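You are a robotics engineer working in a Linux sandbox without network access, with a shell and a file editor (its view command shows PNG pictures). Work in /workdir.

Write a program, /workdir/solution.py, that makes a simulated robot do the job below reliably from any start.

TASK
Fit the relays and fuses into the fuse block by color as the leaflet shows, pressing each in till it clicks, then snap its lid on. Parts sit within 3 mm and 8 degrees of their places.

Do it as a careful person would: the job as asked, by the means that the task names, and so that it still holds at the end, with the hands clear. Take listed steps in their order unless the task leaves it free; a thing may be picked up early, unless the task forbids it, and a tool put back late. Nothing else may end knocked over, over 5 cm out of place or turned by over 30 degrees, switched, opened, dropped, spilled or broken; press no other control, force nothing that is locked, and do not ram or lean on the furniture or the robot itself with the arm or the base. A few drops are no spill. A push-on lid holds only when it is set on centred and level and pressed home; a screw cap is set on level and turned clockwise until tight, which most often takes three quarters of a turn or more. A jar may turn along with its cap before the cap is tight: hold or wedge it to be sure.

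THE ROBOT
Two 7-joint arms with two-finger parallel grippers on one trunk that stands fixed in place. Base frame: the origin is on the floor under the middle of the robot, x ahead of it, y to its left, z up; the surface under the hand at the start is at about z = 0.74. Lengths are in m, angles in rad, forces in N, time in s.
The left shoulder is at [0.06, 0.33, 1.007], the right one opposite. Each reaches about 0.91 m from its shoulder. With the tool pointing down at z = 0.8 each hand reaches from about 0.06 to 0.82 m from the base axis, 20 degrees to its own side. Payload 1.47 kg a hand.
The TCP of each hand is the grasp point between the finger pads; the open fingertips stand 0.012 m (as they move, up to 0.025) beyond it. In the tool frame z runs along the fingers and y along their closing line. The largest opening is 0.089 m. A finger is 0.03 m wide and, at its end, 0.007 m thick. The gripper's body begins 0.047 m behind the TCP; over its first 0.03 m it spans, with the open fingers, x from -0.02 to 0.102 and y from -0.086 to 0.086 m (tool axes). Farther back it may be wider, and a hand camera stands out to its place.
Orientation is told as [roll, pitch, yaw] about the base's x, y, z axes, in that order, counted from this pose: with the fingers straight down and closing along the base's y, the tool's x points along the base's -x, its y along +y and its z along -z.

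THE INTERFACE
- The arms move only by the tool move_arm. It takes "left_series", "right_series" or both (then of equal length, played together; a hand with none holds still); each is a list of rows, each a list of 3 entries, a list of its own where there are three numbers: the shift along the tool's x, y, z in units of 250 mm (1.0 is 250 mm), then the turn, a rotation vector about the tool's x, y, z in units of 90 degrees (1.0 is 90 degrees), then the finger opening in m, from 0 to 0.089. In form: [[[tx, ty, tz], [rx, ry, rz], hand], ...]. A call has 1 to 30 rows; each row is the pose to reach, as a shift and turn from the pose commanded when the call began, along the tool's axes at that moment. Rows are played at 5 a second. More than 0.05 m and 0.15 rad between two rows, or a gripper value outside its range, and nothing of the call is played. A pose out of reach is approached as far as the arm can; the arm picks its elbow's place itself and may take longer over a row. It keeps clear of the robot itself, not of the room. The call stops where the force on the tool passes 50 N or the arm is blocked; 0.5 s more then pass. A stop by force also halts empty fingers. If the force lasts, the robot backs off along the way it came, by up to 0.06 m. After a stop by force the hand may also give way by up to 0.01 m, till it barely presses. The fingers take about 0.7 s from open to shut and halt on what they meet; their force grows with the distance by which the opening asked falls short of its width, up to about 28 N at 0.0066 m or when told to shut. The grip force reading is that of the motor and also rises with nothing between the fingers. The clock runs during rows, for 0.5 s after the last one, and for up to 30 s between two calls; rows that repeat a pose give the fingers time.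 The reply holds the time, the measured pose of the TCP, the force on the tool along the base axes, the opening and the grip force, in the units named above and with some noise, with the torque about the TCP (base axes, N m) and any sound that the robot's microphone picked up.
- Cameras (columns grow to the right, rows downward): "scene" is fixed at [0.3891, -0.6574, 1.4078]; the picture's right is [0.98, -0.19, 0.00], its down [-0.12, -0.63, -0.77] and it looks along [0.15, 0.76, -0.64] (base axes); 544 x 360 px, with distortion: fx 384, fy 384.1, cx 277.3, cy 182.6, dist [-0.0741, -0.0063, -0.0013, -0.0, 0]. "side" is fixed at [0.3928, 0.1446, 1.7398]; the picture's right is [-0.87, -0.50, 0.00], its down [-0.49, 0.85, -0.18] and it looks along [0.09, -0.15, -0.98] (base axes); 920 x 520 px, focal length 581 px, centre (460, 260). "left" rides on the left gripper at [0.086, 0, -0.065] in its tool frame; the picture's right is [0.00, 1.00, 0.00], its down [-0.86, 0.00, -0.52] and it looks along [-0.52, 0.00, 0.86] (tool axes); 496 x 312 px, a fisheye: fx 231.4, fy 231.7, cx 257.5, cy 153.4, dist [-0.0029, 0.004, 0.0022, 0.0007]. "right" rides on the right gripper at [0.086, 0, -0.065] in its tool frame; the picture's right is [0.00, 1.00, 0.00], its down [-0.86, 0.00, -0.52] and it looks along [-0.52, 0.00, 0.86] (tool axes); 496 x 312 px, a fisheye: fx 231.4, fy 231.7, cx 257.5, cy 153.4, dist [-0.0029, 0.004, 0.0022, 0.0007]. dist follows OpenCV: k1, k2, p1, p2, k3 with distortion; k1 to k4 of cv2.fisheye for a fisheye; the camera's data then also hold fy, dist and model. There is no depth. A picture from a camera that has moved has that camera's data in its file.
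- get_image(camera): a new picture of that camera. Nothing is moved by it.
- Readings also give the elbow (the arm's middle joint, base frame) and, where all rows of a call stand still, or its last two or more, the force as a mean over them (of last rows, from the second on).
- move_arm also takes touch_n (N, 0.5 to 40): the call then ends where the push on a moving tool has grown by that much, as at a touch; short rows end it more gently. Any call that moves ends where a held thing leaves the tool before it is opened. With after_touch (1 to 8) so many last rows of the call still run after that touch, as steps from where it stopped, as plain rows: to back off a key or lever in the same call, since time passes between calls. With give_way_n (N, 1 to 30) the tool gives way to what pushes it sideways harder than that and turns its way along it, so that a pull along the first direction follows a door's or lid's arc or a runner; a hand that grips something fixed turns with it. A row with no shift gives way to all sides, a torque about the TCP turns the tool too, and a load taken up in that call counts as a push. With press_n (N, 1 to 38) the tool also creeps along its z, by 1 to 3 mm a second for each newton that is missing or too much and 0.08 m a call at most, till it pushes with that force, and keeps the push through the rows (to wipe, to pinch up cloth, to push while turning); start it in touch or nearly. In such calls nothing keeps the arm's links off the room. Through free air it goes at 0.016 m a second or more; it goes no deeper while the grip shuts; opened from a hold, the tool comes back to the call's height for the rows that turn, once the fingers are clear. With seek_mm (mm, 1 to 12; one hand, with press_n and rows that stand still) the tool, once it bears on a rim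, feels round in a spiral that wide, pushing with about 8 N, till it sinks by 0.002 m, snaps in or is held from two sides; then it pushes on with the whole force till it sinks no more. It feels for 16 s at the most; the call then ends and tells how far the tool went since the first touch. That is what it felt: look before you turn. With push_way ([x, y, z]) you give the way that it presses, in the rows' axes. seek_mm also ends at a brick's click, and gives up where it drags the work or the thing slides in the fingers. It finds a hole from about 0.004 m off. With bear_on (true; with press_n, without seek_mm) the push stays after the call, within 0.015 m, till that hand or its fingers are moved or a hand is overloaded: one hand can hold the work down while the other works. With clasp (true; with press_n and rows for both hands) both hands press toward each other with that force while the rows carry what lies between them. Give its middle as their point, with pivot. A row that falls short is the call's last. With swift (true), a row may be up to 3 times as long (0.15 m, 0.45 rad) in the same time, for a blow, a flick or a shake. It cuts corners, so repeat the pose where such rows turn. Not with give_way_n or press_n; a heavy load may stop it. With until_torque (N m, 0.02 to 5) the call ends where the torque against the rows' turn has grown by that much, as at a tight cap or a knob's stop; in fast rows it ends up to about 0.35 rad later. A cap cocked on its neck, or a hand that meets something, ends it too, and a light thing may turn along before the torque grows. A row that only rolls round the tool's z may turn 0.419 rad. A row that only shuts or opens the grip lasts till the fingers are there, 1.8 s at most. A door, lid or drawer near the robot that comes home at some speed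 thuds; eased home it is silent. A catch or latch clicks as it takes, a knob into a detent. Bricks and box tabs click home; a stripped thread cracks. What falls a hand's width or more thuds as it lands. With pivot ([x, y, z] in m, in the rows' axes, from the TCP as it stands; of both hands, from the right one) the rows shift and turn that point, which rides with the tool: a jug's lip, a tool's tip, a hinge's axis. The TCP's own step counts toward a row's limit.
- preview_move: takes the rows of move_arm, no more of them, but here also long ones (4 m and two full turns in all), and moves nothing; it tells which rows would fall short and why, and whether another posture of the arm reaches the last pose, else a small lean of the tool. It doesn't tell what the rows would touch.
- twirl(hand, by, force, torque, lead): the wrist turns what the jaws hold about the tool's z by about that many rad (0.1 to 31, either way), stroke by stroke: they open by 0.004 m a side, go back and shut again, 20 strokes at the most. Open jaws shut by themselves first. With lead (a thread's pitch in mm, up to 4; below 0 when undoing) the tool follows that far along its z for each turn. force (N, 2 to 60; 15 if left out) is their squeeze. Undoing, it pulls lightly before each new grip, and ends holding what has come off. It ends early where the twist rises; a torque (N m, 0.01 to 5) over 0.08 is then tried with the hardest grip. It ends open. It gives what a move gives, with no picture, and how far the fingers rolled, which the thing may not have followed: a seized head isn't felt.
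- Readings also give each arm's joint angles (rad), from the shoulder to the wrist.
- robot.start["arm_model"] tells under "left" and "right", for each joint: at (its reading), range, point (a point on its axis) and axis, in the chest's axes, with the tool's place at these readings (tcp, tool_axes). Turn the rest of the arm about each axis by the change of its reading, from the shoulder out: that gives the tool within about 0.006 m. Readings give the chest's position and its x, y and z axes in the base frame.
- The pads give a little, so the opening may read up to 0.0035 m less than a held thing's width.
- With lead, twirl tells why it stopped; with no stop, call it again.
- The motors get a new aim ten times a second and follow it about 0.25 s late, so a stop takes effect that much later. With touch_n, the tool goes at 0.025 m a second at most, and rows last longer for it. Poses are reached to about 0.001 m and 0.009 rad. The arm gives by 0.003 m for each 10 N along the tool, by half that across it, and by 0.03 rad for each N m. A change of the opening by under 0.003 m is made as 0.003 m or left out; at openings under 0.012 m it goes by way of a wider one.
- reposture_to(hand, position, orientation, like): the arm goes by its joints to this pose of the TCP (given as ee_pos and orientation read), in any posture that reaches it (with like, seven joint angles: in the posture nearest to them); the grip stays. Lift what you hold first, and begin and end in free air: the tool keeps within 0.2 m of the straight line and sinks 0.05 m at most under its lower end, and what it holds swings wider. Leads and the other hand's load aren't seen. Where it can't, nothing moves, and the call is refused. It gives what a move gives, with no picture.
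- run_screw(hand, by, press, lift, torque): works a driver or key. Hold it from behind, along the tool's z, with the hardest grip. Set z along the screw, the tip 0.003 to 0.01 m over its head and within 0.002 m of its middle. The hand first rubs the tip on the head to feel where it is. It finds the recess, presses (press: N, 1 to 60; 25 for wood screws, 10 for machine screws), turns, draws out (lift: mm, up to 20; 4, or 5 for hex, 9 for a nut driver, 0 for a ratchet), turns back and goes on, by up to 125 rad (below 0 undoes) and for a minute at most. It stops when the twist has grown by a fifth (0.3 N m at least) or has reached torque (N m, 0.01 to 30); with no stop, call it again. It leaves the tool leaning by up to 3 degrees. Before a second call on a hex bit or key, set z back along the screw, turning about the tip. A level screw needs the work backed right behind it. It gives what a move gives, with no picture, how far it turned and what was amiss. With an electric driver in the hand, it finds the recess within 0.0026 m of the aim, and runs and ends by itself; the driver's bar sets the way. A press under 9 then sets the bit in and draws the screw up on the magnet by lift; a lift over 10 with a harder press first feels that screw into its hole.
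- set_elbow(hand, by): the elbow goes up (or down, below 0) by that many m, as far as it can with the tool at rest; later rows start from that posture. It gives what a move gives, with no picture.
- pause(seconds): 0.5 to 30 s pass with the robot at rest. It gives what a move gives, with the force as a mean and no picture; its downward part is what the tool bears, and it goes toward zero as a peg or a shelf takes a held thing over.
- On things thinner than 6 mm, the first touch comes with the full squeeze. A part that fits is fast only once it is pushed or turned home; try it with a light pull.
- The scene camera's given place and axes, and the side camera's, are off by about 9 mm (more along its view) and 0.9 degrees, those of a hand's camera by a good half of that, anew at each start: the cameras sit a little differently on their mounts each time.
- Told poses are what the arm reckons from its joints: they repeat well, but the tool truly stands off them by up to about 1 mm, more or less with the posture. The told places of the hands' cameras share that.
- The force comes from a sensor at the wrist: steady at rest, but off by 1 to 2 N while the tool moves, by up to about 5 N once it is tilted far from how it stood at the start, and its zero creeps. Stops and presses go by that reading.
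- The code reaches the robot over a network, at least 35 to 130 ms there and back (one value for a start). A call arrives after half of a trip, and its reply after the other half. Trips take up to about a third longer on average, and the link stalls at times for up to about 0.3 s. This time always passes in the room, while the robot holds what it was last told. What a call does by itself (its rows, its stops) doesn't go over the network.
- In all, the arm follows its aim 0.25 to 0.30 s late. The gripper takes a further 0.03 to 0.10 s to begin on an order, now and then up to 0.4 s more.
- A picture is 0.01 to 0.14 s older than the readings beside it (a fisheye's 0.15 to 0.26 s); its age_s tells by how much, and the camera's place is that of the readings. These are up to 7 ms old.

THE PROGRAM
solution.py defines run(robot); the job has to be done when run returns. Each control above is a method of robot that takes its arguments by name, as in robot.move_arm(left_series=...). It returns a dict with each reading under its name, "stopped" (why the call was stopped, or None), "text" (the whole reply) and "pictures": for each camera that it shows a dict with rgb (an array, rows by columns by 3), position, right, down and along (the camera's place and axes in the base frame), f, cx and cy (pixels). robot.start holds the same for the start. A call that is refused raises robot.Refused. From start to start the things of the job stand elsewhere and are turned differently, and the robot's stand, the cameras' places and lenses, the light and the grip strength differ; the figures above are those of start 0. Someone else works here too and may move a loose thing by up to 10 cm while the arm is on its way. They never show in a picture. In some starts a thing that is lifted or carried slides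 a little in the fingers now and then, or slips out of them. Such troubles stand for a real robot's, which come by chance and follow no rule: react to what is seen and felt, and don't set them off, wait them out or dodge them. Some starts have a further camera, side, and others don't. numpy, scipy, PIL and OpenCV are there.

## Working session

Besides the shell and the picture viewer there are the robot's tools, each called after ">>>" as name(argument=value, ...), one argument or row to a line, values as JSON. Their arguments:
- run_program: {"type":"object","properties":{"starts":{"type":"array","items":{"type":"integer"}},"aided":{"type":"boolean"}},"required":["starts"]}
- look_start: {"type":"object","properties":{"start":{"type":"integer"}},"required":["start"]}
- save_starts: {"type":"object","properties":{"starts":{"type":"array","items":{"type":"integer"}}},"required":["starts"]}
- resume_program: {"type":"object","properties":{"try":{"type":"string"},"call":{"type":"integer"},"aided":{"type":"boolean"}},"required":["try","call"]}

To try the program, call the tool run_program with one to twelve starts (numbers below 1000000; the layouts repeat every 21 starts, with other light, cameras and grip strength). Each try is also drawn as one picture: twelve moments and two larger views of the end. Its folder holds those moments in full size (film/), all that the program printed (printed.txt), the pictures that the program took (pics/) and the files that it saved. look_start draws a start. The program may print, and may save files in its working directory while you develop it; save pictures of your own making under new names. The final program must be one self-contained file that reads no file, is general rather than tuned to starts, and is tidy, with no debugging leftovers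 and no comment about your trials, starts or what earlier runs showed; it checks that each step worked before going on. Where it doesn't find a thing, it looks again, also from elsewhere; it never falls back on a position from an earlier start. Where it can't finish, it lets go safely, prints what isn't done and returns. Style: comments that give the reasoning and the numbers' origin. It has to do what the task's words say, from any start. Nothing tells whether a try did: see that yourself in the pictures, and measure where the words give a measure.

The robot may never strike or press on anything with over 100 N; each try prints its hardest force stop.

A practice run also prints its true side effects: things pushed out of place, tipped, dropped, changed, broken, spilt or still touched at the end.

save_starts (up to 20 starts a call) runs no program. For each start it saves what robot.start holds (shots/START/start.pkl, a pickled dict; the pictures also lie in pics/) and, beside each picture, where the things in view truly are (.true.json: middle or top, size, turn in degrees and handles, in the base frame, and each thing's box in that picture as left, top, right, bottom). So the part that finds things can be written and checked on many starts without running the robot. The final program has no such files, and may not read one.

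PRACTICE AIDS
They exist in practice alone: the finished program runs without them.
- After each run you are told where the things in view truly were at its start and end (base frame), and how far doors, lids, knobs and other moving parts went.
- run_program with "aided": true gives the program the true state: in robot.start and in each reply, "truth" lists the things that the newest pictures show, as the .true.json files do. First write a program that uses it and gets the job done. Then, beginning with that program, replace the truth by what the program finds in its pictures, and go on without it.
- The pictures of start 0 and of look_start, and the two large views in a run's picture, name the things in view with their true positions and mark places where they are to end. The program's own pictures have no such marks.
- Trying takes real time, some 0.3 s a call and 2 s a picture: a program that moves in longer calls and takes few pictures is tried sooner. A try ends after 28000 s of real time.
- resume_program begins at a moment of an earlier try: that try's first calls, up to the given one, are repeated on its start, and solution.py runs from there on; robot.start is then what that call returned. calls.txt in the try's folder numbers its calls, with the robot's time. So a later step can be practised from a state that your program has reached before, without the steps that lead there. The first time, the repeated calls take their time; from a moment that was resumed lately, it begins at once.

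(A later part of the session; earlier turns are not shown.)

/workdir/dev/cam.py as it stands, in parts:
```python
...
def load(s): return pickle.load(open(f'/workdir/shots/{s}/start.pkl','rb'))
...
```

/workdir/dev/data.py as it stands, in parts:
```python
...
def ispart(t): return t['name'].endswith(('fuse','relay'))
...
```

```bash
cd /workdir && cat src/e_block.py src/f_fitting.py src/h_scene.py
```

```text
# ---------------------------------------------------------------- finding the block
# The block's top is compared with a drawing of it. Its sockets also serve to calibrate the cameras.

FACES = ((0, 1, 3, 2), (4, 5, 7, 6), (0, 1, 5, 4), (2, 3, 7, 6), (0, 2, 6, 4), (1, 3, 7, 5))
NORMALS = np.array([-EX, EX, -EY, EY, -EZ, EZ])


def seat(socket):
    """A seated part's pose in the block's frame."""
    return pose([socket[1] * MM, socket[2] * MM, 0])


def draw_block(eye, xs, ys, seated=()):
    """The block as it appears on the plane of its top from the point eye (block frame)."""
    fine = 3
    canvas = np.full((len(xs) * fine, len(ys) * fine, 3), (190, 160, 120), np.uint8)
    flat = [(box((-59, 59), (-119, 119), (-9, -6)), (45, 45, 47)), (BLOCK_BODY, (50, 50, 52)),
            (box((-53.5, 53.5), (-113.5, 113.5), (0, 0)), (80, 80, 84))]
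    raised = []
    for socket in SOCKETS:
        shape, colour = KINDS[socket[0]]
        S, (a, b, _) = seat(socket), shape.size / MM / 2 + COLLAR_PLAY
        label = {FUSE: ((-25, -18), (-8.2, 8.2)), BIG_RELAY: ((-27, -21), (-10.7, 10.7)),
                 SMALL_RELAY: ((-27, -21), (-7.8, 7.8))}[shape]
        flat.append((placed(S, [box(*label, (0, 0))])[0], colour))
        flat += [((S @ pose(B[:3, 3] * (1, 1, 0)), (half + 0.4 * MM) * (1, 1, 0)), (28, 28, 28))
                 for B, half in shape.blades]
        A, B, height = a + COLLAR_WALL, b + COLLAR_WALL, (0, COLLAR_HEIGHT)
        for s in (-1, 1):
            raised += [(wall, (58, 58, 60)) for wall in placed(S, [
                box((s * a, s * A), (-B, B), height), box((-a, a), (s * b, s * B), height)])]
        if socket in seated:
            raised.append((placed(S, [shape.body])[0], colour))
    raised.sort(key=lambda item: -np.linalg.norm(item[0][0][:3, 3] - eye))
    for b, colour in flat + raised:
        points = corners(b)
        on_plane = (eye + (points - eye) * eye[2] / (eye[2] - points[:, 2:]))[:, :2]
        pixels = ((on_plane - (xs[0], ys[0])) / (xs[1] - xs[0]) + 0.5) * fine - 0.5
        for face, normal in zip(FACES, NORMALS):
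            if normal @ (eye - points[face[0]]) > 0 and (normal[2] or b[1][2]):
                shade = 1.0 if normal[2] else 0.45      # the light comes from above
                cv2.fillConvexPoly(canvas, np.round(pixels[list(face), ::-1] * 16).astype(np.int32),
                                   [c * shade for c in colour], shift=4)
    return cv2.resize(canvas, (len(ys), len(xs)), interpolation=cv2.INTER_AREA).astype(np.float32)


def pattern(rgb, fine, coarse):
    """Local contrast in brightness and two colour differences, whatever the light."""
    r, g, b = np.moveaxis(np.log(blurred(rgb, fine) + 8), -1, 0)
    channels = np.dstack([(r + g + b) / 3, r - g, b - (r + g) / 2])
    return np.tanh((channels - blurred(channels, coarse)) / 0.4)


def search_block(view, height):
    """Tries every place and turn of the block in one view. Returns (likeness, pose)."""
    step = 2 * MM
    xs, ys = np.arange(-27, 28) * step, np.arange(-56, 57) * step
    template = pattern(draw_block(10 * EZ, xs, ys), 0.8, 3)
    T = view.pose
    centre = T[:3, 3] + T[:3, 2] * (height - T[2, 3]) / min(T[2, 2], -0.5)
    centre[2] = height
    wide = np.arange(-200, 201) * step
    seen = pattern(view.rectified(view.rgb, pose(centre), wide, wide), 0.5, 3)
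    seen *= (view.rectified(view.free(), pose(centre), wide, wide) > 0.5)[..., None]
    seen += np.random.default_rng(0).normal(0, 0.02, seen.shape).astype(np.float32)
    best = (-1.0, None)
    for angle in np.arange(0, 360, 3):
        turned = cv2.warpAffine(seen, cv2.getRotationMatrix2D((200, 200), -float(angle), 1), (401, 401),
                                borderMode=cv2.BORDER_REFLECT)
        _, likeness, _, (j, i) = cv2.minMaxLoc(cv2.matchTemplate(turned, template, cv2.TM_CCOEFF_NORMED))
        if likeness > best[0]:
            best = (likeness, pose(centre, yawed(np.radians(angle))) @ pose([wide[i + 27], wide[j + 56], 0]))
    return best


def peak(scores):
    """The highest score and its offset from the middle, refined by parabolas; None at the rim."""
    i, j = np.unravel_index(scores.argmax(), scores.shape)
    if min(i, j) == 0 or i == scores.shape[0] - 1 or j == scores.shape[1] - 1:
        return None
    fine = [(a - c) / (2 * (a - 2 * b + c) - 1e-9) for a, b, c in (scores[i - 1:i + 2, j], scores[i, j - 1:j + 2])]
    return scores[i, j], np.array([i, j]) + fine - (np.array(scores.shape) - 1) / 2


def socket_marks(view, block, reach, seated=()):
    """Where the empty sockets show in a view: their points in the block's frame, and pixels."""
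    step = 0.5 * MM
    xs, ys = np.arange(-150, 151) * step, np.arange(-260, 261) * step
    eye = apply(inv(block), view.pose[None, :3, 3])[0]
    blur = np.linalg.norm(eye) / view.eye.focal[0] / step       # a pixel's size on the block
    seen = pattern(view.rectified(view.rgb, block, xs, ys), 0.7, 8)
    drawn = pattern(draw_block(eye, xs, ys, seated), blur, 8)
    free = view.rectified(view.free(), block, xs, ys) > 0.5
    points, found, m = [], [], int(reach / step)
    for socket in SOCKETS:
        point, half = seat(socket)[:3, 3], KINDS[socket[0]][0].size / 2
        i0, i1 = np.searchsorted(xs, (point[0] - 25 * MM, point[0] + half[0] + 5 * MM))
        j0, j1 = np.searchsorted(ys, (point[1] - half[1] - 7 * MM, point[1] + half[1] + 7 * MM))
        steep = unit(eye - point)[2] > 0.6
        if socket not in seated and steep and free[i0:i1, j0:j1].all():
            match = peak(cv2.matchTemplate(seen[i0 - m:i1 + m, j0 - m:j1 + m], drawn[i0:i1, j0:j1],
                                           cv2.TM_CCOEFF_NORMED))
            if match and match[0] > 0.4:
                points.append(point)
                found.append(point + np.r_[match[1] * step, 0])
    return np.reshape(points, (-1, 3)), view.project(apply(block, np.reshape(found, (-1, 3))))


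def fit_block(views, block, calibrate=False, seated=()):
    """Refines the block's place, and with calibrate also the camera's mount, from its sockets.

    Returns the pose, the number of sockets seen and their median misfit in pixels.
    """
    eye = views[0].eye
    # Spreads to expect: the task's figures for the mount, a loose tie for the block.
    spread = np.r_[0.02, 0.02, 0.01 if calibrate else 0.001, 0.1, [0.006] * 3, [0.01] * 3][:10 if calibrate else 4]
    for reach in (10 * MM, 4 * MM, 2 * MM) if calibrate else (6 * MM, 2 * MM):
        marks = [socket_marks(view, block, reach, seated) for view in views]
        count = sum(len(points) for points, _ in marks)
        if count < 3:
            return block, count, np.inf

        def misfit(x):
            if calibrate:
                eye.error = x[4:]
            T = stepped(block, [*x[:3], 0, 0, x[3]])
            return np.concatenate([(view.project(apply(T, points)) - pixels).ravel()
                                   for view, (points, pixels) in zip(views, marks)] + [0.3 * x / spread])

        start = np.r_[0, 0, 0, 0, eye.error][:len(spread)]
        x = least_squares(misfit, start, x_scale=spread, loss="soft_l1", f_scale=0.5).x
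        residual = misfit(x)[:2 * count].reshape(-1, 2)
        block = stepped(block, [*x[:3], 0, 0, x[3]])
    return block, count, np.median(np.linalg.norm(residual, axis=1))


# ---------------------------------------------------------------- telling things by colour and outline

STUFFS = {"wood": WOOD, "paper": (186, 186, 185), "dark": (40, 40, 43), "metal": (150, 150, 147),
          **{kind: colour for kind, (_, colour) in KINDS.items()}}
# Colour space: log brightness, red against green and yellow against blue, all relative to the wood.
CELL_LOW, CELL_SIZE, CELLS = np.array([-2.2, -1.3, -1.4]), np.array([0.08, 0.03, 0.04]), (39, 87, 63)


def colour_cell(rgb, wood):
    r, g, b = np.moveaxis(np.log((rgb + 8) / (wood + 8)), -1, 0)
    index = (np.stack([(r + g + b) / 3, r - g, (r + g) / 2 - b], -1) - CELL_LOW) / CELL_SIZE
    return np.ravel_multi_index(tuple(np.moveaxis(index.astype(int), -1, 0)), CELLS, mode="clip")


@functools.lru_cache(None)
def colour_density(stuff):
    """How often a stuff shows each colour, from a simple model of the light.

    A face is either lit from above, with some glare off the lamps, or shaded and tinted by the wood.
    """
    rng, n = np.random.default_rng(0), 60000

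    def scatter(median, spread):
        return median * np.exp(rng.normal(0, spread, (n, 1)))

    shaded = rng.random((n, 1)) < (0.12 if stuff == "wood" else 0.3)
    tint = (WOOD / WOOD.mean()) ** (2.2 * rng.random((n, 1)) * (0.3 if stuff == "wood" else 1))
    light = np.where(shaded, scatter(0.35, 0.7) * tint, scatter(0.95, 0.8 if stuff == "metal" else 0.3))
    glare = np.where(shaded, scatter(0.002, 1.0), scatter(0.012, 1.0 if stuff == "wood" else 1.7))
    rgb = 255 * np.minimum((np.array(STUFFS[stuff]) / 255) ** 2.2 * light + glare, 1.3) ** (1 / 2.2)
    if stuff != "wood":     # cameras differ in saturation, which also shifts the wood that all is measured by
        grey = rgb.mean(1, keepdims=True)
        rgb = grey * (rgb / grey) ** scatter(1, 0.12) * (WOOD / WOOD.mean()) ** rng.normal(0, 0.15, (n, 1))
    counts = np.bincount(colour_cell(rgb, WOOD), minlength=np.prod(CELLS)).reshape(CELLS) / n
    return (0.95 * gaussian_filter(counts, 0.7) + 0.05 * gaussian_filter(counts, 2.5)).ravel().astype(np.float32)


class Sight:
    """A view read against the things known to stand in it: pairs of box and stuff."""

    def __init__(self, view, known):
        self.view, self.pose, self.maps = view, view.pose, {}
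        known = known + [(b, "dark") for b in placed(view.tool, hand_boxes(view.gap)[:7])]
        depth, which = first_hit(self.pose[:3, 3], view.eye.rays[::2, ::2] @ self.pose[:3, :3].T,
                                 [b for b, _ in known])
        stuff = np.array([name for _, name in known] + ["nothing"])[which]
        self.depth = (view.full_size(np.minimum(depth, 9)) * view.eye.lit).astype(np.float32)
        smooth = blurred(view.rgb, 0.7)
        # The wood's colour, warm but not strongly so, is the measure of this picture's light.
        table = smooth[::2, ::2][(stuff == "wood") & (depth < 0.6)]
        warmth = np.log((table[:, 0] + 1) / (table[:, 2] + 1))
        table = table[(warmth > 0.13) & (warmth < 0.55) & (table[:, 1] > 70)]
        if len(table) > 1000:
            view.eye.wood = np.median(table, 0)
        self.wood = view.eye.wood
        self.cell = colour_cell(smooth, self.wood)
        self.expected = sum(view.full_size(blurred((stuff == name).astype(np.float32), 1.0)) * self.density(name)
                            for name in set(stuff.ravel()) - {"nothing"})

    def density(self, stuff):
        return colour_density(stuff)[self.cell] + 2e-7

    def likeness(self, stuff):
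        """From 1 where a pixel can only be this stuff to -1 where it can't be; 0 if it may be either."""
        other = sum(colour_density(name) for name in STUFFS if name != stuff)[self.cell]
        ratio = self.density(stuff) / (self.expected + 0.02 * other + 2e-6)
        return np.tanh(np.log(ratio) / 2.5).astype(np.float32)

    def map(self, stuff, blur):
        if (stuff, blur) not in self.maps:
            self.maps[stuff, blur] = self.edges(blur) if stuff == "edges" else blurred(self.likeness(stuff), blur)
        return self.maps[stuff, blur]

    def edges(self, blur):
        """The gradient's strength and way (as a doubled angle), over brightness and colour."""
        r, g, b = np.moveaxis(blurred(self.view.rgb, blur) * (WOOD / self.wood).astype(np.float32), -1, 0)
        down, across = np.gradient(np.dstack([(r + g + b) / 3, 1.2 * (r - g), 1.2 * ((r + g) / 2 - b)]), axis=(0, 1))
        field = np.dstack([(across ** 2 - down ** 2).sum(-1), (2 * across * down).sum(-1)])
        return (field * blur / np.sqrt(np.linalg.norm(field, axis=-1, keepdims=True) * blur + 1e-6)).astype(np.float32)


class Outline:
    """Sample points on the faces and edges of a box, and of further boxes or thin plates on it."""

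    def __init__(self, body, extras=(), extra_stuff=None, samples=4):
        self.body, self.extra_stuff = body, extra_stuff
        faces, edges = [], []
        for extra, (B, half) in [(False, body)] + [(True, b) for b in extras]:
            centre, n = B[:3, 3], 2 if extra else samples
            spots, axes = (2 * np.arange(n) + 1) / n - 1, np.diag(half)
            for k, (i, j) in enumerate(((1, 2), (0, 2), (0, 1))):
                if min(half[i], half[j]) > MM:
                    faces += [(centre + s * axes[k] + u * axes[i] + v * axes[j],
                               s * np.eye(3)[k] * 4 * half[i] * half[j] / n ** 2, extra)
                              for s in (-1, 1) for u in spots for v in spots]
                if half[k] > MM:
                    edges += [(centre + u * axes[k] + s * axes[i] + t * axes[j], np.eye(3)[k] * 2 * half[k] / n,
                               s * np.eye(3)[i], t * np.eye(3)[j], extra)
                              for s in (-1, 1) for t in (-1, 1) for u in spots]
        self.points, self.areas, self.extra = [np.array(c, np.float32) for c in zip(*faces)]
        self.rims, self.lengths, self.side_a, self.side_b, self.extra_rim = [
            np.array(c, np.float32) for c in zip(*edges)]
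        self.area = np.linalg.norm(self.areas[self.extra == 0], axis=1).sum() / 4    # mean silhouette
        self.length = 4 * np.sqrt(self.area)

    def evidence(self, sight, stuff, poses, blur):
        """For each pose: how well a thing of this stuff there explains the picture (about 1 if it is there).

        Faces count by their colour, edges by the gradient across them, and the silhouette also by
        the step in colour from inside to outside. What is hidden counts for nothing.
        """
        in_camera = (inv(sight.pose) @ poses).astype(np.float32)
        eye = inv(in_camera)[:, None, :3, 3]
        centre, half = self.body[0][:3, 3].astype(np.float32), self.body[1].astype(np.float32)

        def pixels(points):
            return sight.view.eye.project(apply(in_camera, points)).astype(np.float32)

        def visible(points, at, extra):
            rays = eye - points
            clear = lookup(sight.depth, at) > np.linalg.norm(rays, axis=-1) - 2 * MM
            d = rays[:, extra > 0] + 1e-9
            mid, span = (centre - points[extra > 0]) / d, (half - 0.1 * MM) / np.abs(d)
            near, far = (mid - span).max(-1), (mid + span).min(-1)
            clear[:, extra > 0] &= (near > far) | (far < 0)
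            return clear, unit(rays)

        def likeness(at, extra):
            value = lookup(sight.map(stuff, blur), at)
            value[:, extra > 0] = lookup(sight.map(self.extra_stuff or stuff, blur), at[:, extra > 0])
            return value

        at = pixels(self.points)
        clear, rays = visible(self.points, at, self.extra)
        region = (clear * np.maximum((rays * self.areas).sum(-1), 0) * likeness(at, self.extra)).sum(1)

        rays = unit(eye - self.rims)
        across = np.cross(self.lengths, rays)
        length = np.linalg.norm(across, axis=-1)
        step = 1.5 * blur * np.linalg.norm(eye, axis=-1) / sight.view.eye.focal[0]
        out = unit(across) * (np.sign((across * (self.side_a + self.side_b)).sum(-1)) * step)[..., None]
        inner, outer = pixels(self.rims - out), pixels(self.rims + out)
        at, (u, v) = (inner + outer) / 2, np.moveaxis(unit(outer - inner), -1, 0)
        field = lookup(sight.map("edges", blur), at)
        sharp = np.log1p(np.maximum(field[..., 0] * (u * u - v * v) + field[..., 1] * 2 * u * v, 0) / 3) - 0.5
        a, b = (rays * self.side_a).sum(-1), (rays * self.side_b).sum(-1)
        silhouette, crease = a * b < 0, np.clip(np.minimum(a, b) / 0.25, 0, 1) * (self.extra_rim == 0)
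        contrast = (likeness(inner, self.extra_rim) - likeness(outer, self.extra_rim)) / 2
        rim = (visible(self.rims, at, self.extra_rim)[0] * length
               * (silhouette * (0.7 * sharp + contrast) + 0.5 * crease * sharp)).sum(1)
        return 0.4 * region / self.area + 0.3 * rim / self.length

    def score(self, sights, stuff, poses, blur):
        return np.mean([self.evidence(sight, stuff, poses, blur) for sight in sights], 0)

    def refine(self, sights, stuff, T, axes, spread, blur, penalty=None, rounds=8):
        """Climbs to the best pose near T by ever smaller random steps. Returns (score, pose).

        spread gives the size of the first steps along and about the given axes; 0 holds one fixed.
        """
        rng = np.random.default_rng(0)
        frame = pose(apply(T, self.body[0][None, :3, 3])[0], axes)
        mean, size = np.zeros(6), np.array(spread, float)

        def rate(steps):
            poses = stepped(frame, steps) @ inv(frame) @ T
            return self.score(sights, stuff, poses, blur) - (penalty(steps) if penalty else 0), poses

        for _ in range(rounds):
            steps = mean + size * np.vstack([np.zeros(6), rng.normal(size=(16 * np.count_nonzero(spread), 6))])
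            best = steps[np.argsort(-rate(steps)[0])[:len(steps) // 7]]
            mean, size = best.mean(0), 0.35 * size + 0.6 * best.std(0) + 0.3 * np.abs(best.mean(0) - mean)
        score, poses = rate(mean[None])
        return score[0], poses[0]


OUTLINES = {shape: Outline(shape.body, shape.blades, "metal") for shape in (FUSE, BIG_RELAY, SMALL_RELAY)}
LID_OUTLINE = Outline(LID_BODY, [LID_HANDLE], samples=10)
STRIP_OUTLINE, LEAFLET_OUTLINE = Outline(STRIP_BOX, samples=10), Outline(LEAFLET_FACE, samples=16)


# ---------------------------------------------------------------- looking around

TABLE_Z = 0.74      # from the task; the block's measured height replaces it


class Scene:
    """What is known of the table, and the moves that serve to look at it."""

    def __init__(self, robot):
        self.robot, self.arms = robot, Arms(robot)
        self.eyes = {h: Eye(robot.start["pictures"][h], self.arms.tool(h)) for h in HANDS}
        self.block, self.views = None, []

    @property
    def table(self):
        return TABLE_Z if self.block is None else self.block[2, 3] - BLOCK_HEIGHT

    def obstacles(self):
        slab = placed(pose(self.table * EZ), [box((0, 1500), (-1000, 1000), (-50, 55))])
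        if self.block is None:
            return slab
        card = pose([0.24, 0, -BLOCK_HEIGHT], turn(0.49 * EY))
        return slab + placed(self.block @ card, [box((0, 100), (-800, 400), (0, 300))])

    def picture(self, hand):
        """Fisheye pictures are up to 0.26 s old, so the hand first stands still for a moment."""
        self.arms.rest(hand, 1)
        taken = self.robot.get_image(camera=hand)["pictures"][hand]
        return View(self.eyes[hand], taken, self.arms.gap(hand))

    def go(self, hand, T):
        self.arms.go(hand, T, self.obstacles())

    def park(self, hand):
        self.arms.park(hand, self.obstacles())

    def aimed(self, hand, target, R, distance, ahead, aside=0.0):
        """The tool's pose with axes R that has the target so far from the camera, at the angles
        ahead (towards the fingers) and aside from the tool's axis."""
        ray = unit(np.array([-np.tan(ahead), np.tan(aside), 1.0]))
        return pose(target - R @ (self.eyes[hand].mount[:3, 3] + distance * ray), R)

    def outwards(self, hand, point):
        """The rotation axis that swings the fingers away from the shoulder, which adds reach."""
        return unit(np.cross(point - SHOULDER[hand], EZ))

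    def tour(self, hand, stops):
        """A picture at each stop (target, yaw, lean, distance, ahead), leaning out where needed."""
        views = []
        for target, yaw, lean, distance, ahead in stops:
            for extra in np.arange(0, 0.7, 0.1):
                R = pointing(SIDE[hand] * yaw, lean + extra * self.outwards(hand, target))
                T = self.aimed(hand, target, R, distance, ahead)
                if in_reach(hand, T) and self.arms.route(hand, T, grown(self.obstacles(), 0.01)) is not None:
                    self.go(hand, T)
                    views.append(self.picture(hand))
                    break
        return views

    def find_block(self):
        """Searches the first pictures, then views from elsewhere, till 8 of 12 sockets agree."""
        def pictures():
            for hand in HANDS:
                yield View(self.eyes[hand], self.robot.start["pictures"][hand], self.arms.gap(hand))
            for hand in HANDS:
                self.park(OTHER[hand])
                for x, y in ((0.55, 0.0), (0.55, 0.25), (0.4, 0.1), (0.7, 0.1), (0.55, 0.45)):
                    target = np.array([x, y * SIDE[hand], TABLE_Z])
                    yield from self.tour(hand, [(target, 0.3, np.zeros(3), 0.38, 0.4)])

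        for view in pictures():
            block, count, misfit = fit_block([view], search_block(view, TABLE_Z + BLOCK_HEIGHT)[1])
            if count >= 8 and misfit < 1:
                self.block = block
                return
        raise Trouble("the fuse block is nowhere to be seen")

    def calibrate(self, hand):
        """The told mount is off by up to a centimetre. Views of the block from all round tell
        its error across the tool, leaning ones its error along it."""
        def spot(y):
            return apply(self.block, y * EY[None])[0]

        level, lean = np.zeros(3), 0.35
        stops = [(spot(0.05), 0.3, level, 0.19, 0.3), (spot(-0.04), 0.3, lean * EY, 0.19, 0.45),
                 (spot(0.02), 1.6, level, 0.19, 0.3), (spot(0), 2.4, -lean * SIDE[hand] * EX, 0.2, 0.4),
                 (spot(-0.06), 3.1, level, 0.18, 0.3), (spot(0.06), 3.1, level, 0.18, 0.3),
                 (spot(0), 3.1, -lean * EY, 0.19, 0.45), (spot(-0.02), 4.6, level, 0.19, 0.3)]
        views = self.tour(hand, stops)
        block, count, misfit = fit_block(views, self.block, calibrate=True)
        if count < 30 or misfit > 1:
            raise Trouble(f"the {hand} camera could not be calibrated")
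        self.block = block
        self.views += views

    def overlook(self, hand):
        """The hand's half of the table from outside and from inside, so that neither glare nor a
        tall thing hides a part in all pictures."""
        stops = [(np.array([self.block[0, 3] + x, self.block[1, 3] + y * SIDE[hand], self.table]),
                  yaw, np.zeros(3), 0.27, 0.35)
                 for x, y, yaw in ((0.16, 0.22, 4.6), (-0.12, 0.22, 4.6), (-0.17, 0.02, 3.1),
                                   (-0.12, 0.22, 1.6), (0.16, 0.22, 1.6), (0.09, 0.03, 1.6))]
        self.views += self.tour(hand, stops)

    def vantage(self, hand, target, earlier, blockers):
        """Goes to a near viewpoint on the target that differs from the earlier views."""
        now, options = self.arms.posture(hand), []
        for yaw, lean, distance, ahead, aside in itertools.product(
                np.arange(0, 2 * np.pi, np.pi / 8), (0, 0.2, 0.4), (0.155, 0.2), (0.25, 0.5), (-0.4, 0, 0.4)):
            R = pointing(yaw, lean * self.outwards(hand, target))
            options.append(self.aimed(hand, target, R, distance, ahead, aside))
        options = np.array(options)
        options = options[in_reach(hand, options)]
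        sight = (options @ self.eyes[hand].mount)[:, :3, 3] - target
        q = posture(hand, options)
        cost = (0.25 * np.abs(q[:, 6] - now[6]) + np.linalg.norm(q[:, 3:6], axis=1)
                + 10 * np.linalg.norm(sight, axis=1) + 2 * (1 - unit(sight)[:, 2]))
        for view in earlier:
            angle = np.arccos(np.clip(unit(sight) @ unit(view.pose[:3, 3] - target), -1, 1))
            cost += 4 * np.maximum(0.65 - angle, 0)
        for offset in 0.015 * np.array([EX, -EX, EY, -EY]):
            cost += 0.7 * (first_hit(target + offset, sight - offset, blockers)[0] < 1)
        for k in np.argsort(cost)[:80]:
            if self.arms.route(hand, options[k], grown(self.obstacles(), 0.008)) is not None:
                self.go(hand, options[k])
                return True
        return False
```

```bash
cd /workdir && cat dev/lib.py dev/data.py dev/collect.py dev/logwrap.py dev/build.sh dev/montage.py; ls; ls shots | head -50; cat runs/015_start8/printed.txt | head -60
```

```text
import sys,glob,time,pickle,json,os
sys.path.insert(0,'/workdir/dev')
from cam import load,truth
from montage import mont
for _f in sorted(glob.glob('/workdir/src/[a-y]_*.py')):
    exec(compile(open(_f).read(),_f,'exec'),globals())
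np.set_printoptions(precision=4,suppress=True,linewidth=160)
def toolof(st,h): return pose(st[h+'_ee_pos'],Rotation.from_euler('xyz',st[h+'_orientation']).as_matrix()@DOWN)
def bgr(x): return np.clip(x[...,::-1],0,255).astype(np.uint8).copy()
def getlog(run):
    d=sorted(glob.glob(f'/workdir/runs/{run}*'))[-1] if '/' not in run else run
    L=pickle.load(open(d+'/log.pkl','rb'))
    for n,k,r in L:
        if isinstance(r,dict):
            for p in r.get('pictures',{}).values(): p['rgb']=cv2.imdecode(p['rgb'],1)
    return L
def tail(L,a,b=None):
    for i,(n,k,r) in list(enumerate(L))[a:b]:
        if n=='move_arm' and isinstance(r,dict):
            h='left' if 'left_series' in k else 'right'
            print(i,h[0],len(k[h+'_series']),{x:y for x,y in k.items() if 'series' not in x} or '',r['t'],r[h+'_ee_pos'],np.round(np.degrees(r[h+'_orientation'])).astype(int),'F',r[h+'_wrist_force'],'g',r[h+'_finger_gap'],'j',np.round(r[h+'_joint angles'],1),r['stopped'] or '',[l[:200] for l in r['text'].splitlines() if not l.startswith(('t:','left_','right_','chest','left joints','right joints'))] or '')
        else: print(i,n,str(k)[:100],r if isinstance(r,str) else '')
from lib import *
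class Data:
    def __init__(s,d):
        L=getlog(d); st=L[0][2]; s.name=d.split('start')[-1]
        s.eyes={h:Eye(st['pictures'][h],toolof(st,h)) for h in HANDS}
        s.calib=[];s.survey=[];s.close=[];s.blocks={};cur=None;last=st
        for n,k,r in L[1:]:
            if n=='note':
                if k['tag']=='calibrate': cur=s.calib
                if k['tag']=='overlook': cur=s.survey; s.blocks[k['hand']]=k['block']; s.eyes[k['hand']].error=k['error']
                if k['tag']=='close': cur=[]; s.close.append((k['hand'],k['thing'],cur))
            elif n=='get_image' and cur is not None:
                h=k['camera']; v=View(s.eyes[h],r['pictures'][h],last[h+'_finger_gap']); v.truth=r.get('truth',[]); v.hand=h; cur.append(v)
            elif isinstance(r,dict) and 't' in r: last=r
        s.block=s.blocks['right']
        s.things={}
        for v in s.calib+s.survey:
            for t in v.truth: s.things[t['name'],tuple(t['centre'])]=t
        s.things=list(s.things.values())
RUNS=sorted(glob.glob('/workdir/runs/01[45]_start*'),key=lambda d:int(d.split('start')[-1]))
def ispart(t): return t['name'].endswith(('fuse','relay'))
def truepose(t):
    sh=KINDS[t['name'].split()[0]][0]; a=np.radians(t['yaw'])
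    if t['tilt']<45: R=yawed(a+np.pi/2)
    else:
        tl=np.radians(t['tilt']); z=np.array([-np.cos(a)*np.sin(tl),-np.sin(a)*np.sin(tl),np.cos(tl)]); x=np.array([-np.sin(a),np.cos(a),0]); R=np.stack([x,np.cross(z,x),z],1)
    c=np.array(t['centre'],float)
    if t['tilt']==90 and t['foot_top_z'][1]-0.74<sh.size[1]+.001: c[2]=0.74+sh.size[1]/2
    return pose(c,R)@pose(-sh.hull[0][:3,3])
def truelid(t): return pose([*t['centre'][:2],0.74],yawed(np.radians(t['yaw']+90)))
def truestrips(B): return [B@pose([0.053,s*0.205,-0.03]) for s in(1,-1)]
def statics(D,lid=True):
    K=[(b,'wood') for b in placed(D.block,[box((-350,600),(-700,330),(-60,-30))])]+[(b,'dark') for b in placed(D.block,BLOCK_BOXES[:3])]
    if lid:
        K+=[(b,'paper') for S in truestrips(D.block) for b in placed(S,[STRIP_BOX])]
        for t in D.things:
            if t['name']=='fuse block lid': l=t
            if 'leaflet' in t['name']: K+=[(b,'paper') for b in placed(pose([*t['centre'][:2],.74],yawed(np.radians(t['yaw']+90)))@pose(-.0965*EX,LEAFLET_LEAN),[LEAFLET_FACE])]
        K+=[(b,'dark') for b in placed(truelid(l),LID_BOXES)]
    return K
def overlay(v,items,scale=2,centre=None,r=48):
    im=cv2.resize(bgr(v.rgb),None,fx=scale,fy=scale,interpolation=cv2.INTER_CUBIC)
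    for boxes,col in items:
        for b in boxes:
            c=corners(b)
            for i in range(8):
                for k in(1,2,4):
                    if not i&k:
                        u=(v.project(np.linspace(c[i],c[i|k],8))+.5)*scale-.5
                        cv2.polylines(im,[np.round(u*16).astype(np.int32)],False,col,1,cv2.LINE_AA,4)
    if centre is not None:
        u=np.clip(((v.project(centre))*scale).astype(int),0,[im.shape[1],im.shape[0]]); R=int(r*scale)
        im=cv2.copyMakeBorder(im,R,R,R,R,0)[u[1]:u[1]+2*R,u[0]:u[0]+2*R]
    return im


def run(robot):
    s = Scene(robot)
    s.find_block()
    for hand in HANDS:
        s.park(OTHER[hand])
        robot.note('calibrate', hand=hand)
        s.calibrate(hand)
        print(hand, np.round(s.block[:3, 3], 4), round(np.degrees(heading(s.block[:, 0])), 2), np.round(s.eyes[hand].error * 1e3, 1), s.arms.reading['t'])
        robot.note('overlook', hand=hand, block=s.block, error=s.eyes[hand].error)
        s.overlook(hand)
    things = {}
    for name, kw, r in robot.log:
        for t in (r or {}).get('truth', []):
            things[t['name'], tuple(t['centre'])] = t
    lid = [t for t in things.values() if t['name'] == 'fuse block lid'][0]
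    blockers = placed(s.block, BLOCK_BOXES[:1]) + placed(pose([*lid['centre'][:2], 0.74], yawed(np.radians(lid['yaw'] + 90))), LID_BOXES)
    rng = np.random.default_rng(1)
    for hand in HANDS[::-1]:
        s.park(OTHER[hand])
        for t in things.values():
            if t['name'].endswith(('fuse', 'relay')) and (t['centre'][1] > 0) == (hand == 'left'):
                robot.note('close', hand=hand, thing=t)
                target, views = np.array(t['centre']) + rng.normal(0, 0.003, 3), []
                for _ in range(2):
                    if s.vantage(hand, target, views, blockers):
                        views.append(s.picture(hand))
                    else:
                        print('no vantage', t['name'])
    print('done', s.arms.reading['t'])


import pickle as _pickle, time as _time
class _Logged:
    """Development only: records every call for replay."""
    def __init__(s, robot):
        s._r, s.start, s.Refused, s.log = robot, robot.start, robot.Refused, []
        s.log.append(('start', {}, s._pack(robot.start)))
    def _pack(s, r):
        r = dict(r)
        if 'pictures' in r:
            r['pictures'] = {c: dict(p, rgb=cv2.imencode('.png', p['rgb'])[1]) for c, p in r['pictures'].items()}
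        return r
    def __getattr__(s, name):
        def call(**kw):
            try:
                r = getattr(s._r, name)(**kw)
            except s.Refused as e:
                s.log.append((name, kw, 'refused: %s' % e)); raise
            s.log.append((name, kw, s._pack(r)))
            return r
        return call
    def note(s, tag, **data):
        s.log.append(('note', dict(tag=tag, **data), None))
_plain_run = run
def run(robot):
    r = _Logged(robot)
    try:
        _plain_run(r)
    finally:
        _pickle.dump(r.log, open('log.pkl', 'wb'))
#!/bin/bash
# build.sh [extra files]: the layers, then the extras, then the recorder
cd /workdir; cat src/[a-z]_*.py "$@" dev/logwrap.py > solution.py; python -c "import ast;ast.parse(open('solution.py').read())"
import cv2, numpy as np, sys, os
def mont(files, cols, out, scale=1.0, crop=None, labels=None):
    ims=[]
    for i,f in enumerate(files):
        im=cv2.imread(f) if isinstance(f,str) else f
        if im is None: continue
        if crop: im=im[crop[1]:crop[3],crop[0]:crop[2]]
        im=cv2.resize(im,None,fx=scale,fy=scale,interpolation=cv2.INTER_CUBIC if scale>1 else cv2.INTER_AREA)
        cv2.putText(im,labels[i] if labels else (f[-30:] if isinstance(f,str) else str(i)),(3,14),0,0.45,(0,255,255),1)
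        ims.append(im)
    H=max(i.shape[0] for i in ims);W=max(i.shape[1] for i in ims)
    rows=(len(ims)+cols-1)//cols
    o=np.zeros((rows*H,cols*W,3),np.uint8)
    for k,im in enumerate(ims):
        o[(k//cols)*H:(k//cols)*H+im.shape[0],(k%cols)*W:(k%cols)*W+im.shape[1]]=im
    cv2.imwrite(out,o)
dev
pics
runs
shots
solution.py
src
start0
view
0
1
10
11
12
13
14
15
16
17
18
19
2
20
21
22
23
24
25
26
27
28
29
3
30
31
32
33
34
35
36
37
38
39
4
5
6
7
8
9
left [ 0.5897 -0.1195  0.7698] 0.01 [ 4.  -0.6 10.4  8.6  0.7 -1.9] 41.8
right [ 0.5901 -0.1202  0.7707] -0.04 [ 3.2  1.9 -2.1 -0.8 -1.9 -3.4] 102.8
done 221.0
```

View /workdir/start0/pics/000_side.png

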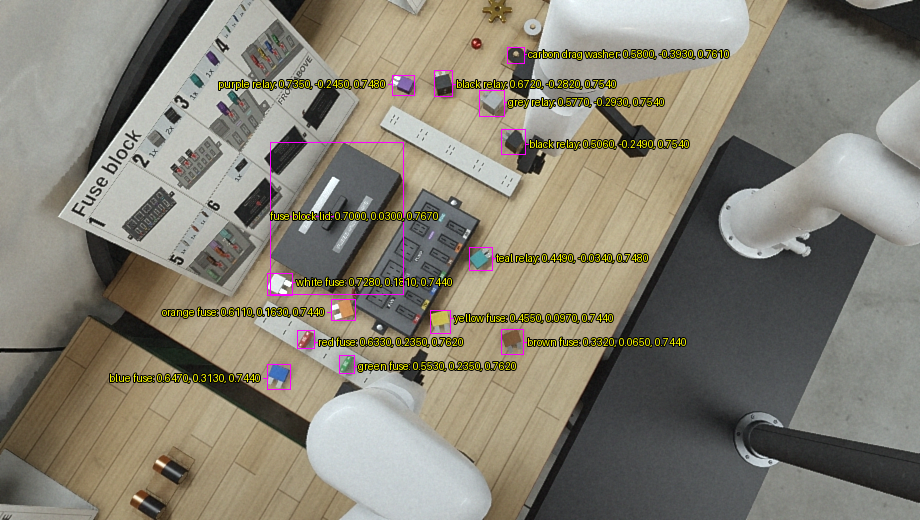

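```bash
cd /workdir && cat dev/cam.py && cat > /tmp/t.py <<'E'
import sys; sys.path.insert(0,'/workdir/dev')
from data import *
for s in range(21):
    T={}
    for f in glob.glob(f'/workdir/shots/{s}/pics/*.true.json'):
        J=json.load(open(f))
        for t in (J if isinstance(J,list) else J.get('things',J)):
            T[t['name'],tuple(t['centre'])]=t
    out=[]
    for t in T.values():
        if ispart(t): out.append('%s%s:%d/%d'%(t['name'][:3],t['name'].split()[1][0],t['tilt'],round((t['foot_top_z'][1]-.74)*1e3)))
    print(s,len(out),' '.join(sorted(out)))
print(t)
E
python /tmp/t.py
```

```text
import numpy as np, cv2, pickle, json, glob
def project(p, X):
    X=np.asarray(X,float); d=X-np.asarray(p['position'])
    x=d@np.asarray(p['right']); y=d@np.asarray(p['down']); z=d@np.asarray(p['along'])
    fy=p.get('fy',p['f']); m=p.get('model'); 
    if m=='fisheye':
        r=np.hypot(x,y)+1e-12; th=np.arctan2(r,z); k=p['dist']; t2=th*th
        s=th*(1+t2*(k[0]+t2*(k[1]+t2*(k[2]+t2*k[3]))))/r
        u,v=x*s,y*s
    else:
        u,v=x/z,y/z
        if m=='radial':
            k1,k2,p1,p2,k3=p['dist']; r2=u*u+v*v; s=1+r2*(k1+r2*(k2+r2*k3))
            u,v=u*s+2*p1*u*v+p2*(r2+2*u*u), v*s+p1*(r2+2*v*v)+2*p2*u*v
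    return np.stack([u*p['f']+p['cx'],v*fy+p['cy']],-1)
def ortho(p,x0,x1,y0,y1,z,res):
    xs=np.arange(x1,x0,-res); ys=np.arange(y1,y0,-res)
    X,Y=np.meshgrid(xs,ys,indexing='ij')
    uv=project(p,np.stack([X,Y,np.full_like(X,z)],-1)).astype(np.float32)
    return cv2.remap(p['rgb'],uv[...,0],uv[...,1],cv2.INTER_CUBIC)
def load(s): return pickle.load(open(f'/workdir/shots/{s}/start.pkl','rb'))
def truth(s):
    th={}
    for f in glob.glob(f'/workdir/shots/{s}/pics/*.true.json'):
        for t in json.load(open(f))['things']: th[(t['name'],tuple(t['centre']))]=t
    return list(th.values())
0 12 blar:90/28 blar:90/28 bluf:90/9 brof:90/9 gref:0/39 grer:90/28 oraf:90/9 purr:90/15 redf:0/39 tear:90/15 whif:90/9 yelf:90/9
1 12 blar:90/28 blar:90/28 bluf:90/9 brof:90/9 gref:103/16 grer:90/28 oraf:90/9 purr:90/15 redf:90/9 tear:90/15 whif:90/9 yelf:90/9
2 12 blar:90/28 blar:90/28 bluf:90/9 brof:90/9 gref:90/9 grer:90/28 oraf:90/9 purr:90/15 redf:90/9 tear:90/15 whif:90/9 yelf:90/9
3 12 blar:90/28 blar:90/28 bluf:90/9 brof:90/9 gref:90/9 grer:90/28 oraf:90/9 purr:90/15 redf:90/9 tear:90/15 whif:90/9 yelf:90/9
4 12 blar:90/28 blar:90/28 bluf:90/9 brof:90/9 gref:90/16 grer:90/28 oraf:90/9 purr:90/15 redf:90/9 tear:90/15 whif:90/9 yelf:90/9
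5 12 blar:0/42 blar:90/28 bluf:90/9 brof:90/9 gref:90/9 grer:0/42 oraf:90/9 purr:90/15 redf:90/9 tear:90/15 whif:90/9 yelf:90/9
6 12 blar:90/28 blar:90/28 bluf:90/9 brof:90/9 gref:90/9 grer:0/42 oraf:90/9 purr:90/15 redf:0/39 tear:90/15 whif:90/9 yelf:90/9
7 12 blar:90/28 blar:90/28 bluf:90/9 brof:90/9 gref:90/9 grer:0/42 oraf:90/9 purr:90/15 redf:90/9 tear:90/15 whif:90/9 yelf:90/9
8 12 blar:90/28 blar:90/28 bluf:90/9 brof:90/9 gref:90/9 grer:90/36 oraf:90/9 purr:90/15 redf:0/39 tear:90/15 whif:90/9 yelf:90/9
9 12 blar:90/28 blar:90/28 bluf:90/9 brof:90/9 gref:90/9 grer:90/28 oraf:90/9 purr:90/15 redf:90/9 tear:90/15 whif:0/39 yelf:90/9
10 12 blar:90/28 blar:90/28 bluf:90/9 brof:90/9 gref:90/9 grer:90/28 oraf:0/39 purr:90/15 redf:0/39 tear:90/15 whif:90/9 yelf:90/9
11 12 blar:90/28 blar:90/28 bluf:90/9 brof:90/9 gref:0/39 grer:90/28 oraf:90/9 purr:90/15 redf:0/39 tear:90/15 whif:90/9 yelf:90/9
12 12 blar:90/28 blar:90/28 bluf:90/9 brof:90/9 gref:0/39 grer:90/28 oraf:90/9 purr:90/15 redf:90/9 tear:90/15 whif:90/9 yelf:90/9
13 12 blar:90/28 blar:90/28 bluf:90/9 brof:90/9 gref:90/9 grer:90/28 oraf:90/9 purr:90/15 redf:0/39 tear:90/15 whif:90/9 yelf:0/39
14 12 blar:0/42 blar:90/28 bluf:90/9 brof:90/9 gref:85/18 grer:90/28 oraf:90/9 purr:90/15 redf:90/9 tear:90/15 whif:90/9 yelf:90/9
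15 12 blar:90/28 blar:90/28 bluf:90/9 brof:90/9 gref:0/39 grer:90/28 oraf:90/9 purr:90/15 redf:90/9 tear:90/15 whif:90/9 yelf:90/9
16 12 blar:0/42 blar:90/28 bluf:90/9 brof:90/9 gref:90/9 grer:90/28 oraf:90/9 purr:90/15 redf:90/9 tear:90/15 whif:90/9 yelf:90/9
17 12 blar:90/28 blar:90/28 bluf:0/39 brof:90/9 gref:0/39 grer:90/28 oraf:90/9 purr:90/15 redf:90/9 tear:90/15 whif:90/9 yelf:105/17
18 12 blar:90/28 blar:90/28 bluf:90/9 brof:90/9 gref:90/9 grer:0/42 oraf:0/39 purr:90/15 redf:90/9 tear:0/42 whif:90/9 yelf:102/16
19 12 blar:90/28 blar:90/28 bluf:90/9 brof:90/9 gref:90/9 grer:90/28 oraf:0/39 purr:90/15 redf:90/9 tear:90/15 whif:90/9 yelf:90/9
20 12 blar:90/28 blar:90/28 bluf:90/9 brof:90/9 gref:90/9 grer:0/42 oraf:90/9 purr:90/15 redf:90/9 tear:90/15 whif:90/9 yelf:101/16
{'name': 'fuse block lid', 'centre': [0.706, -0.057, 0.767], 'size': [0.236, 0.116, 0.055], 'yaw': -86.0, 'tilt': 0, 'foot_top_z': [0.74, 0.795], 'box': [106, 172, 206, 226]}
```

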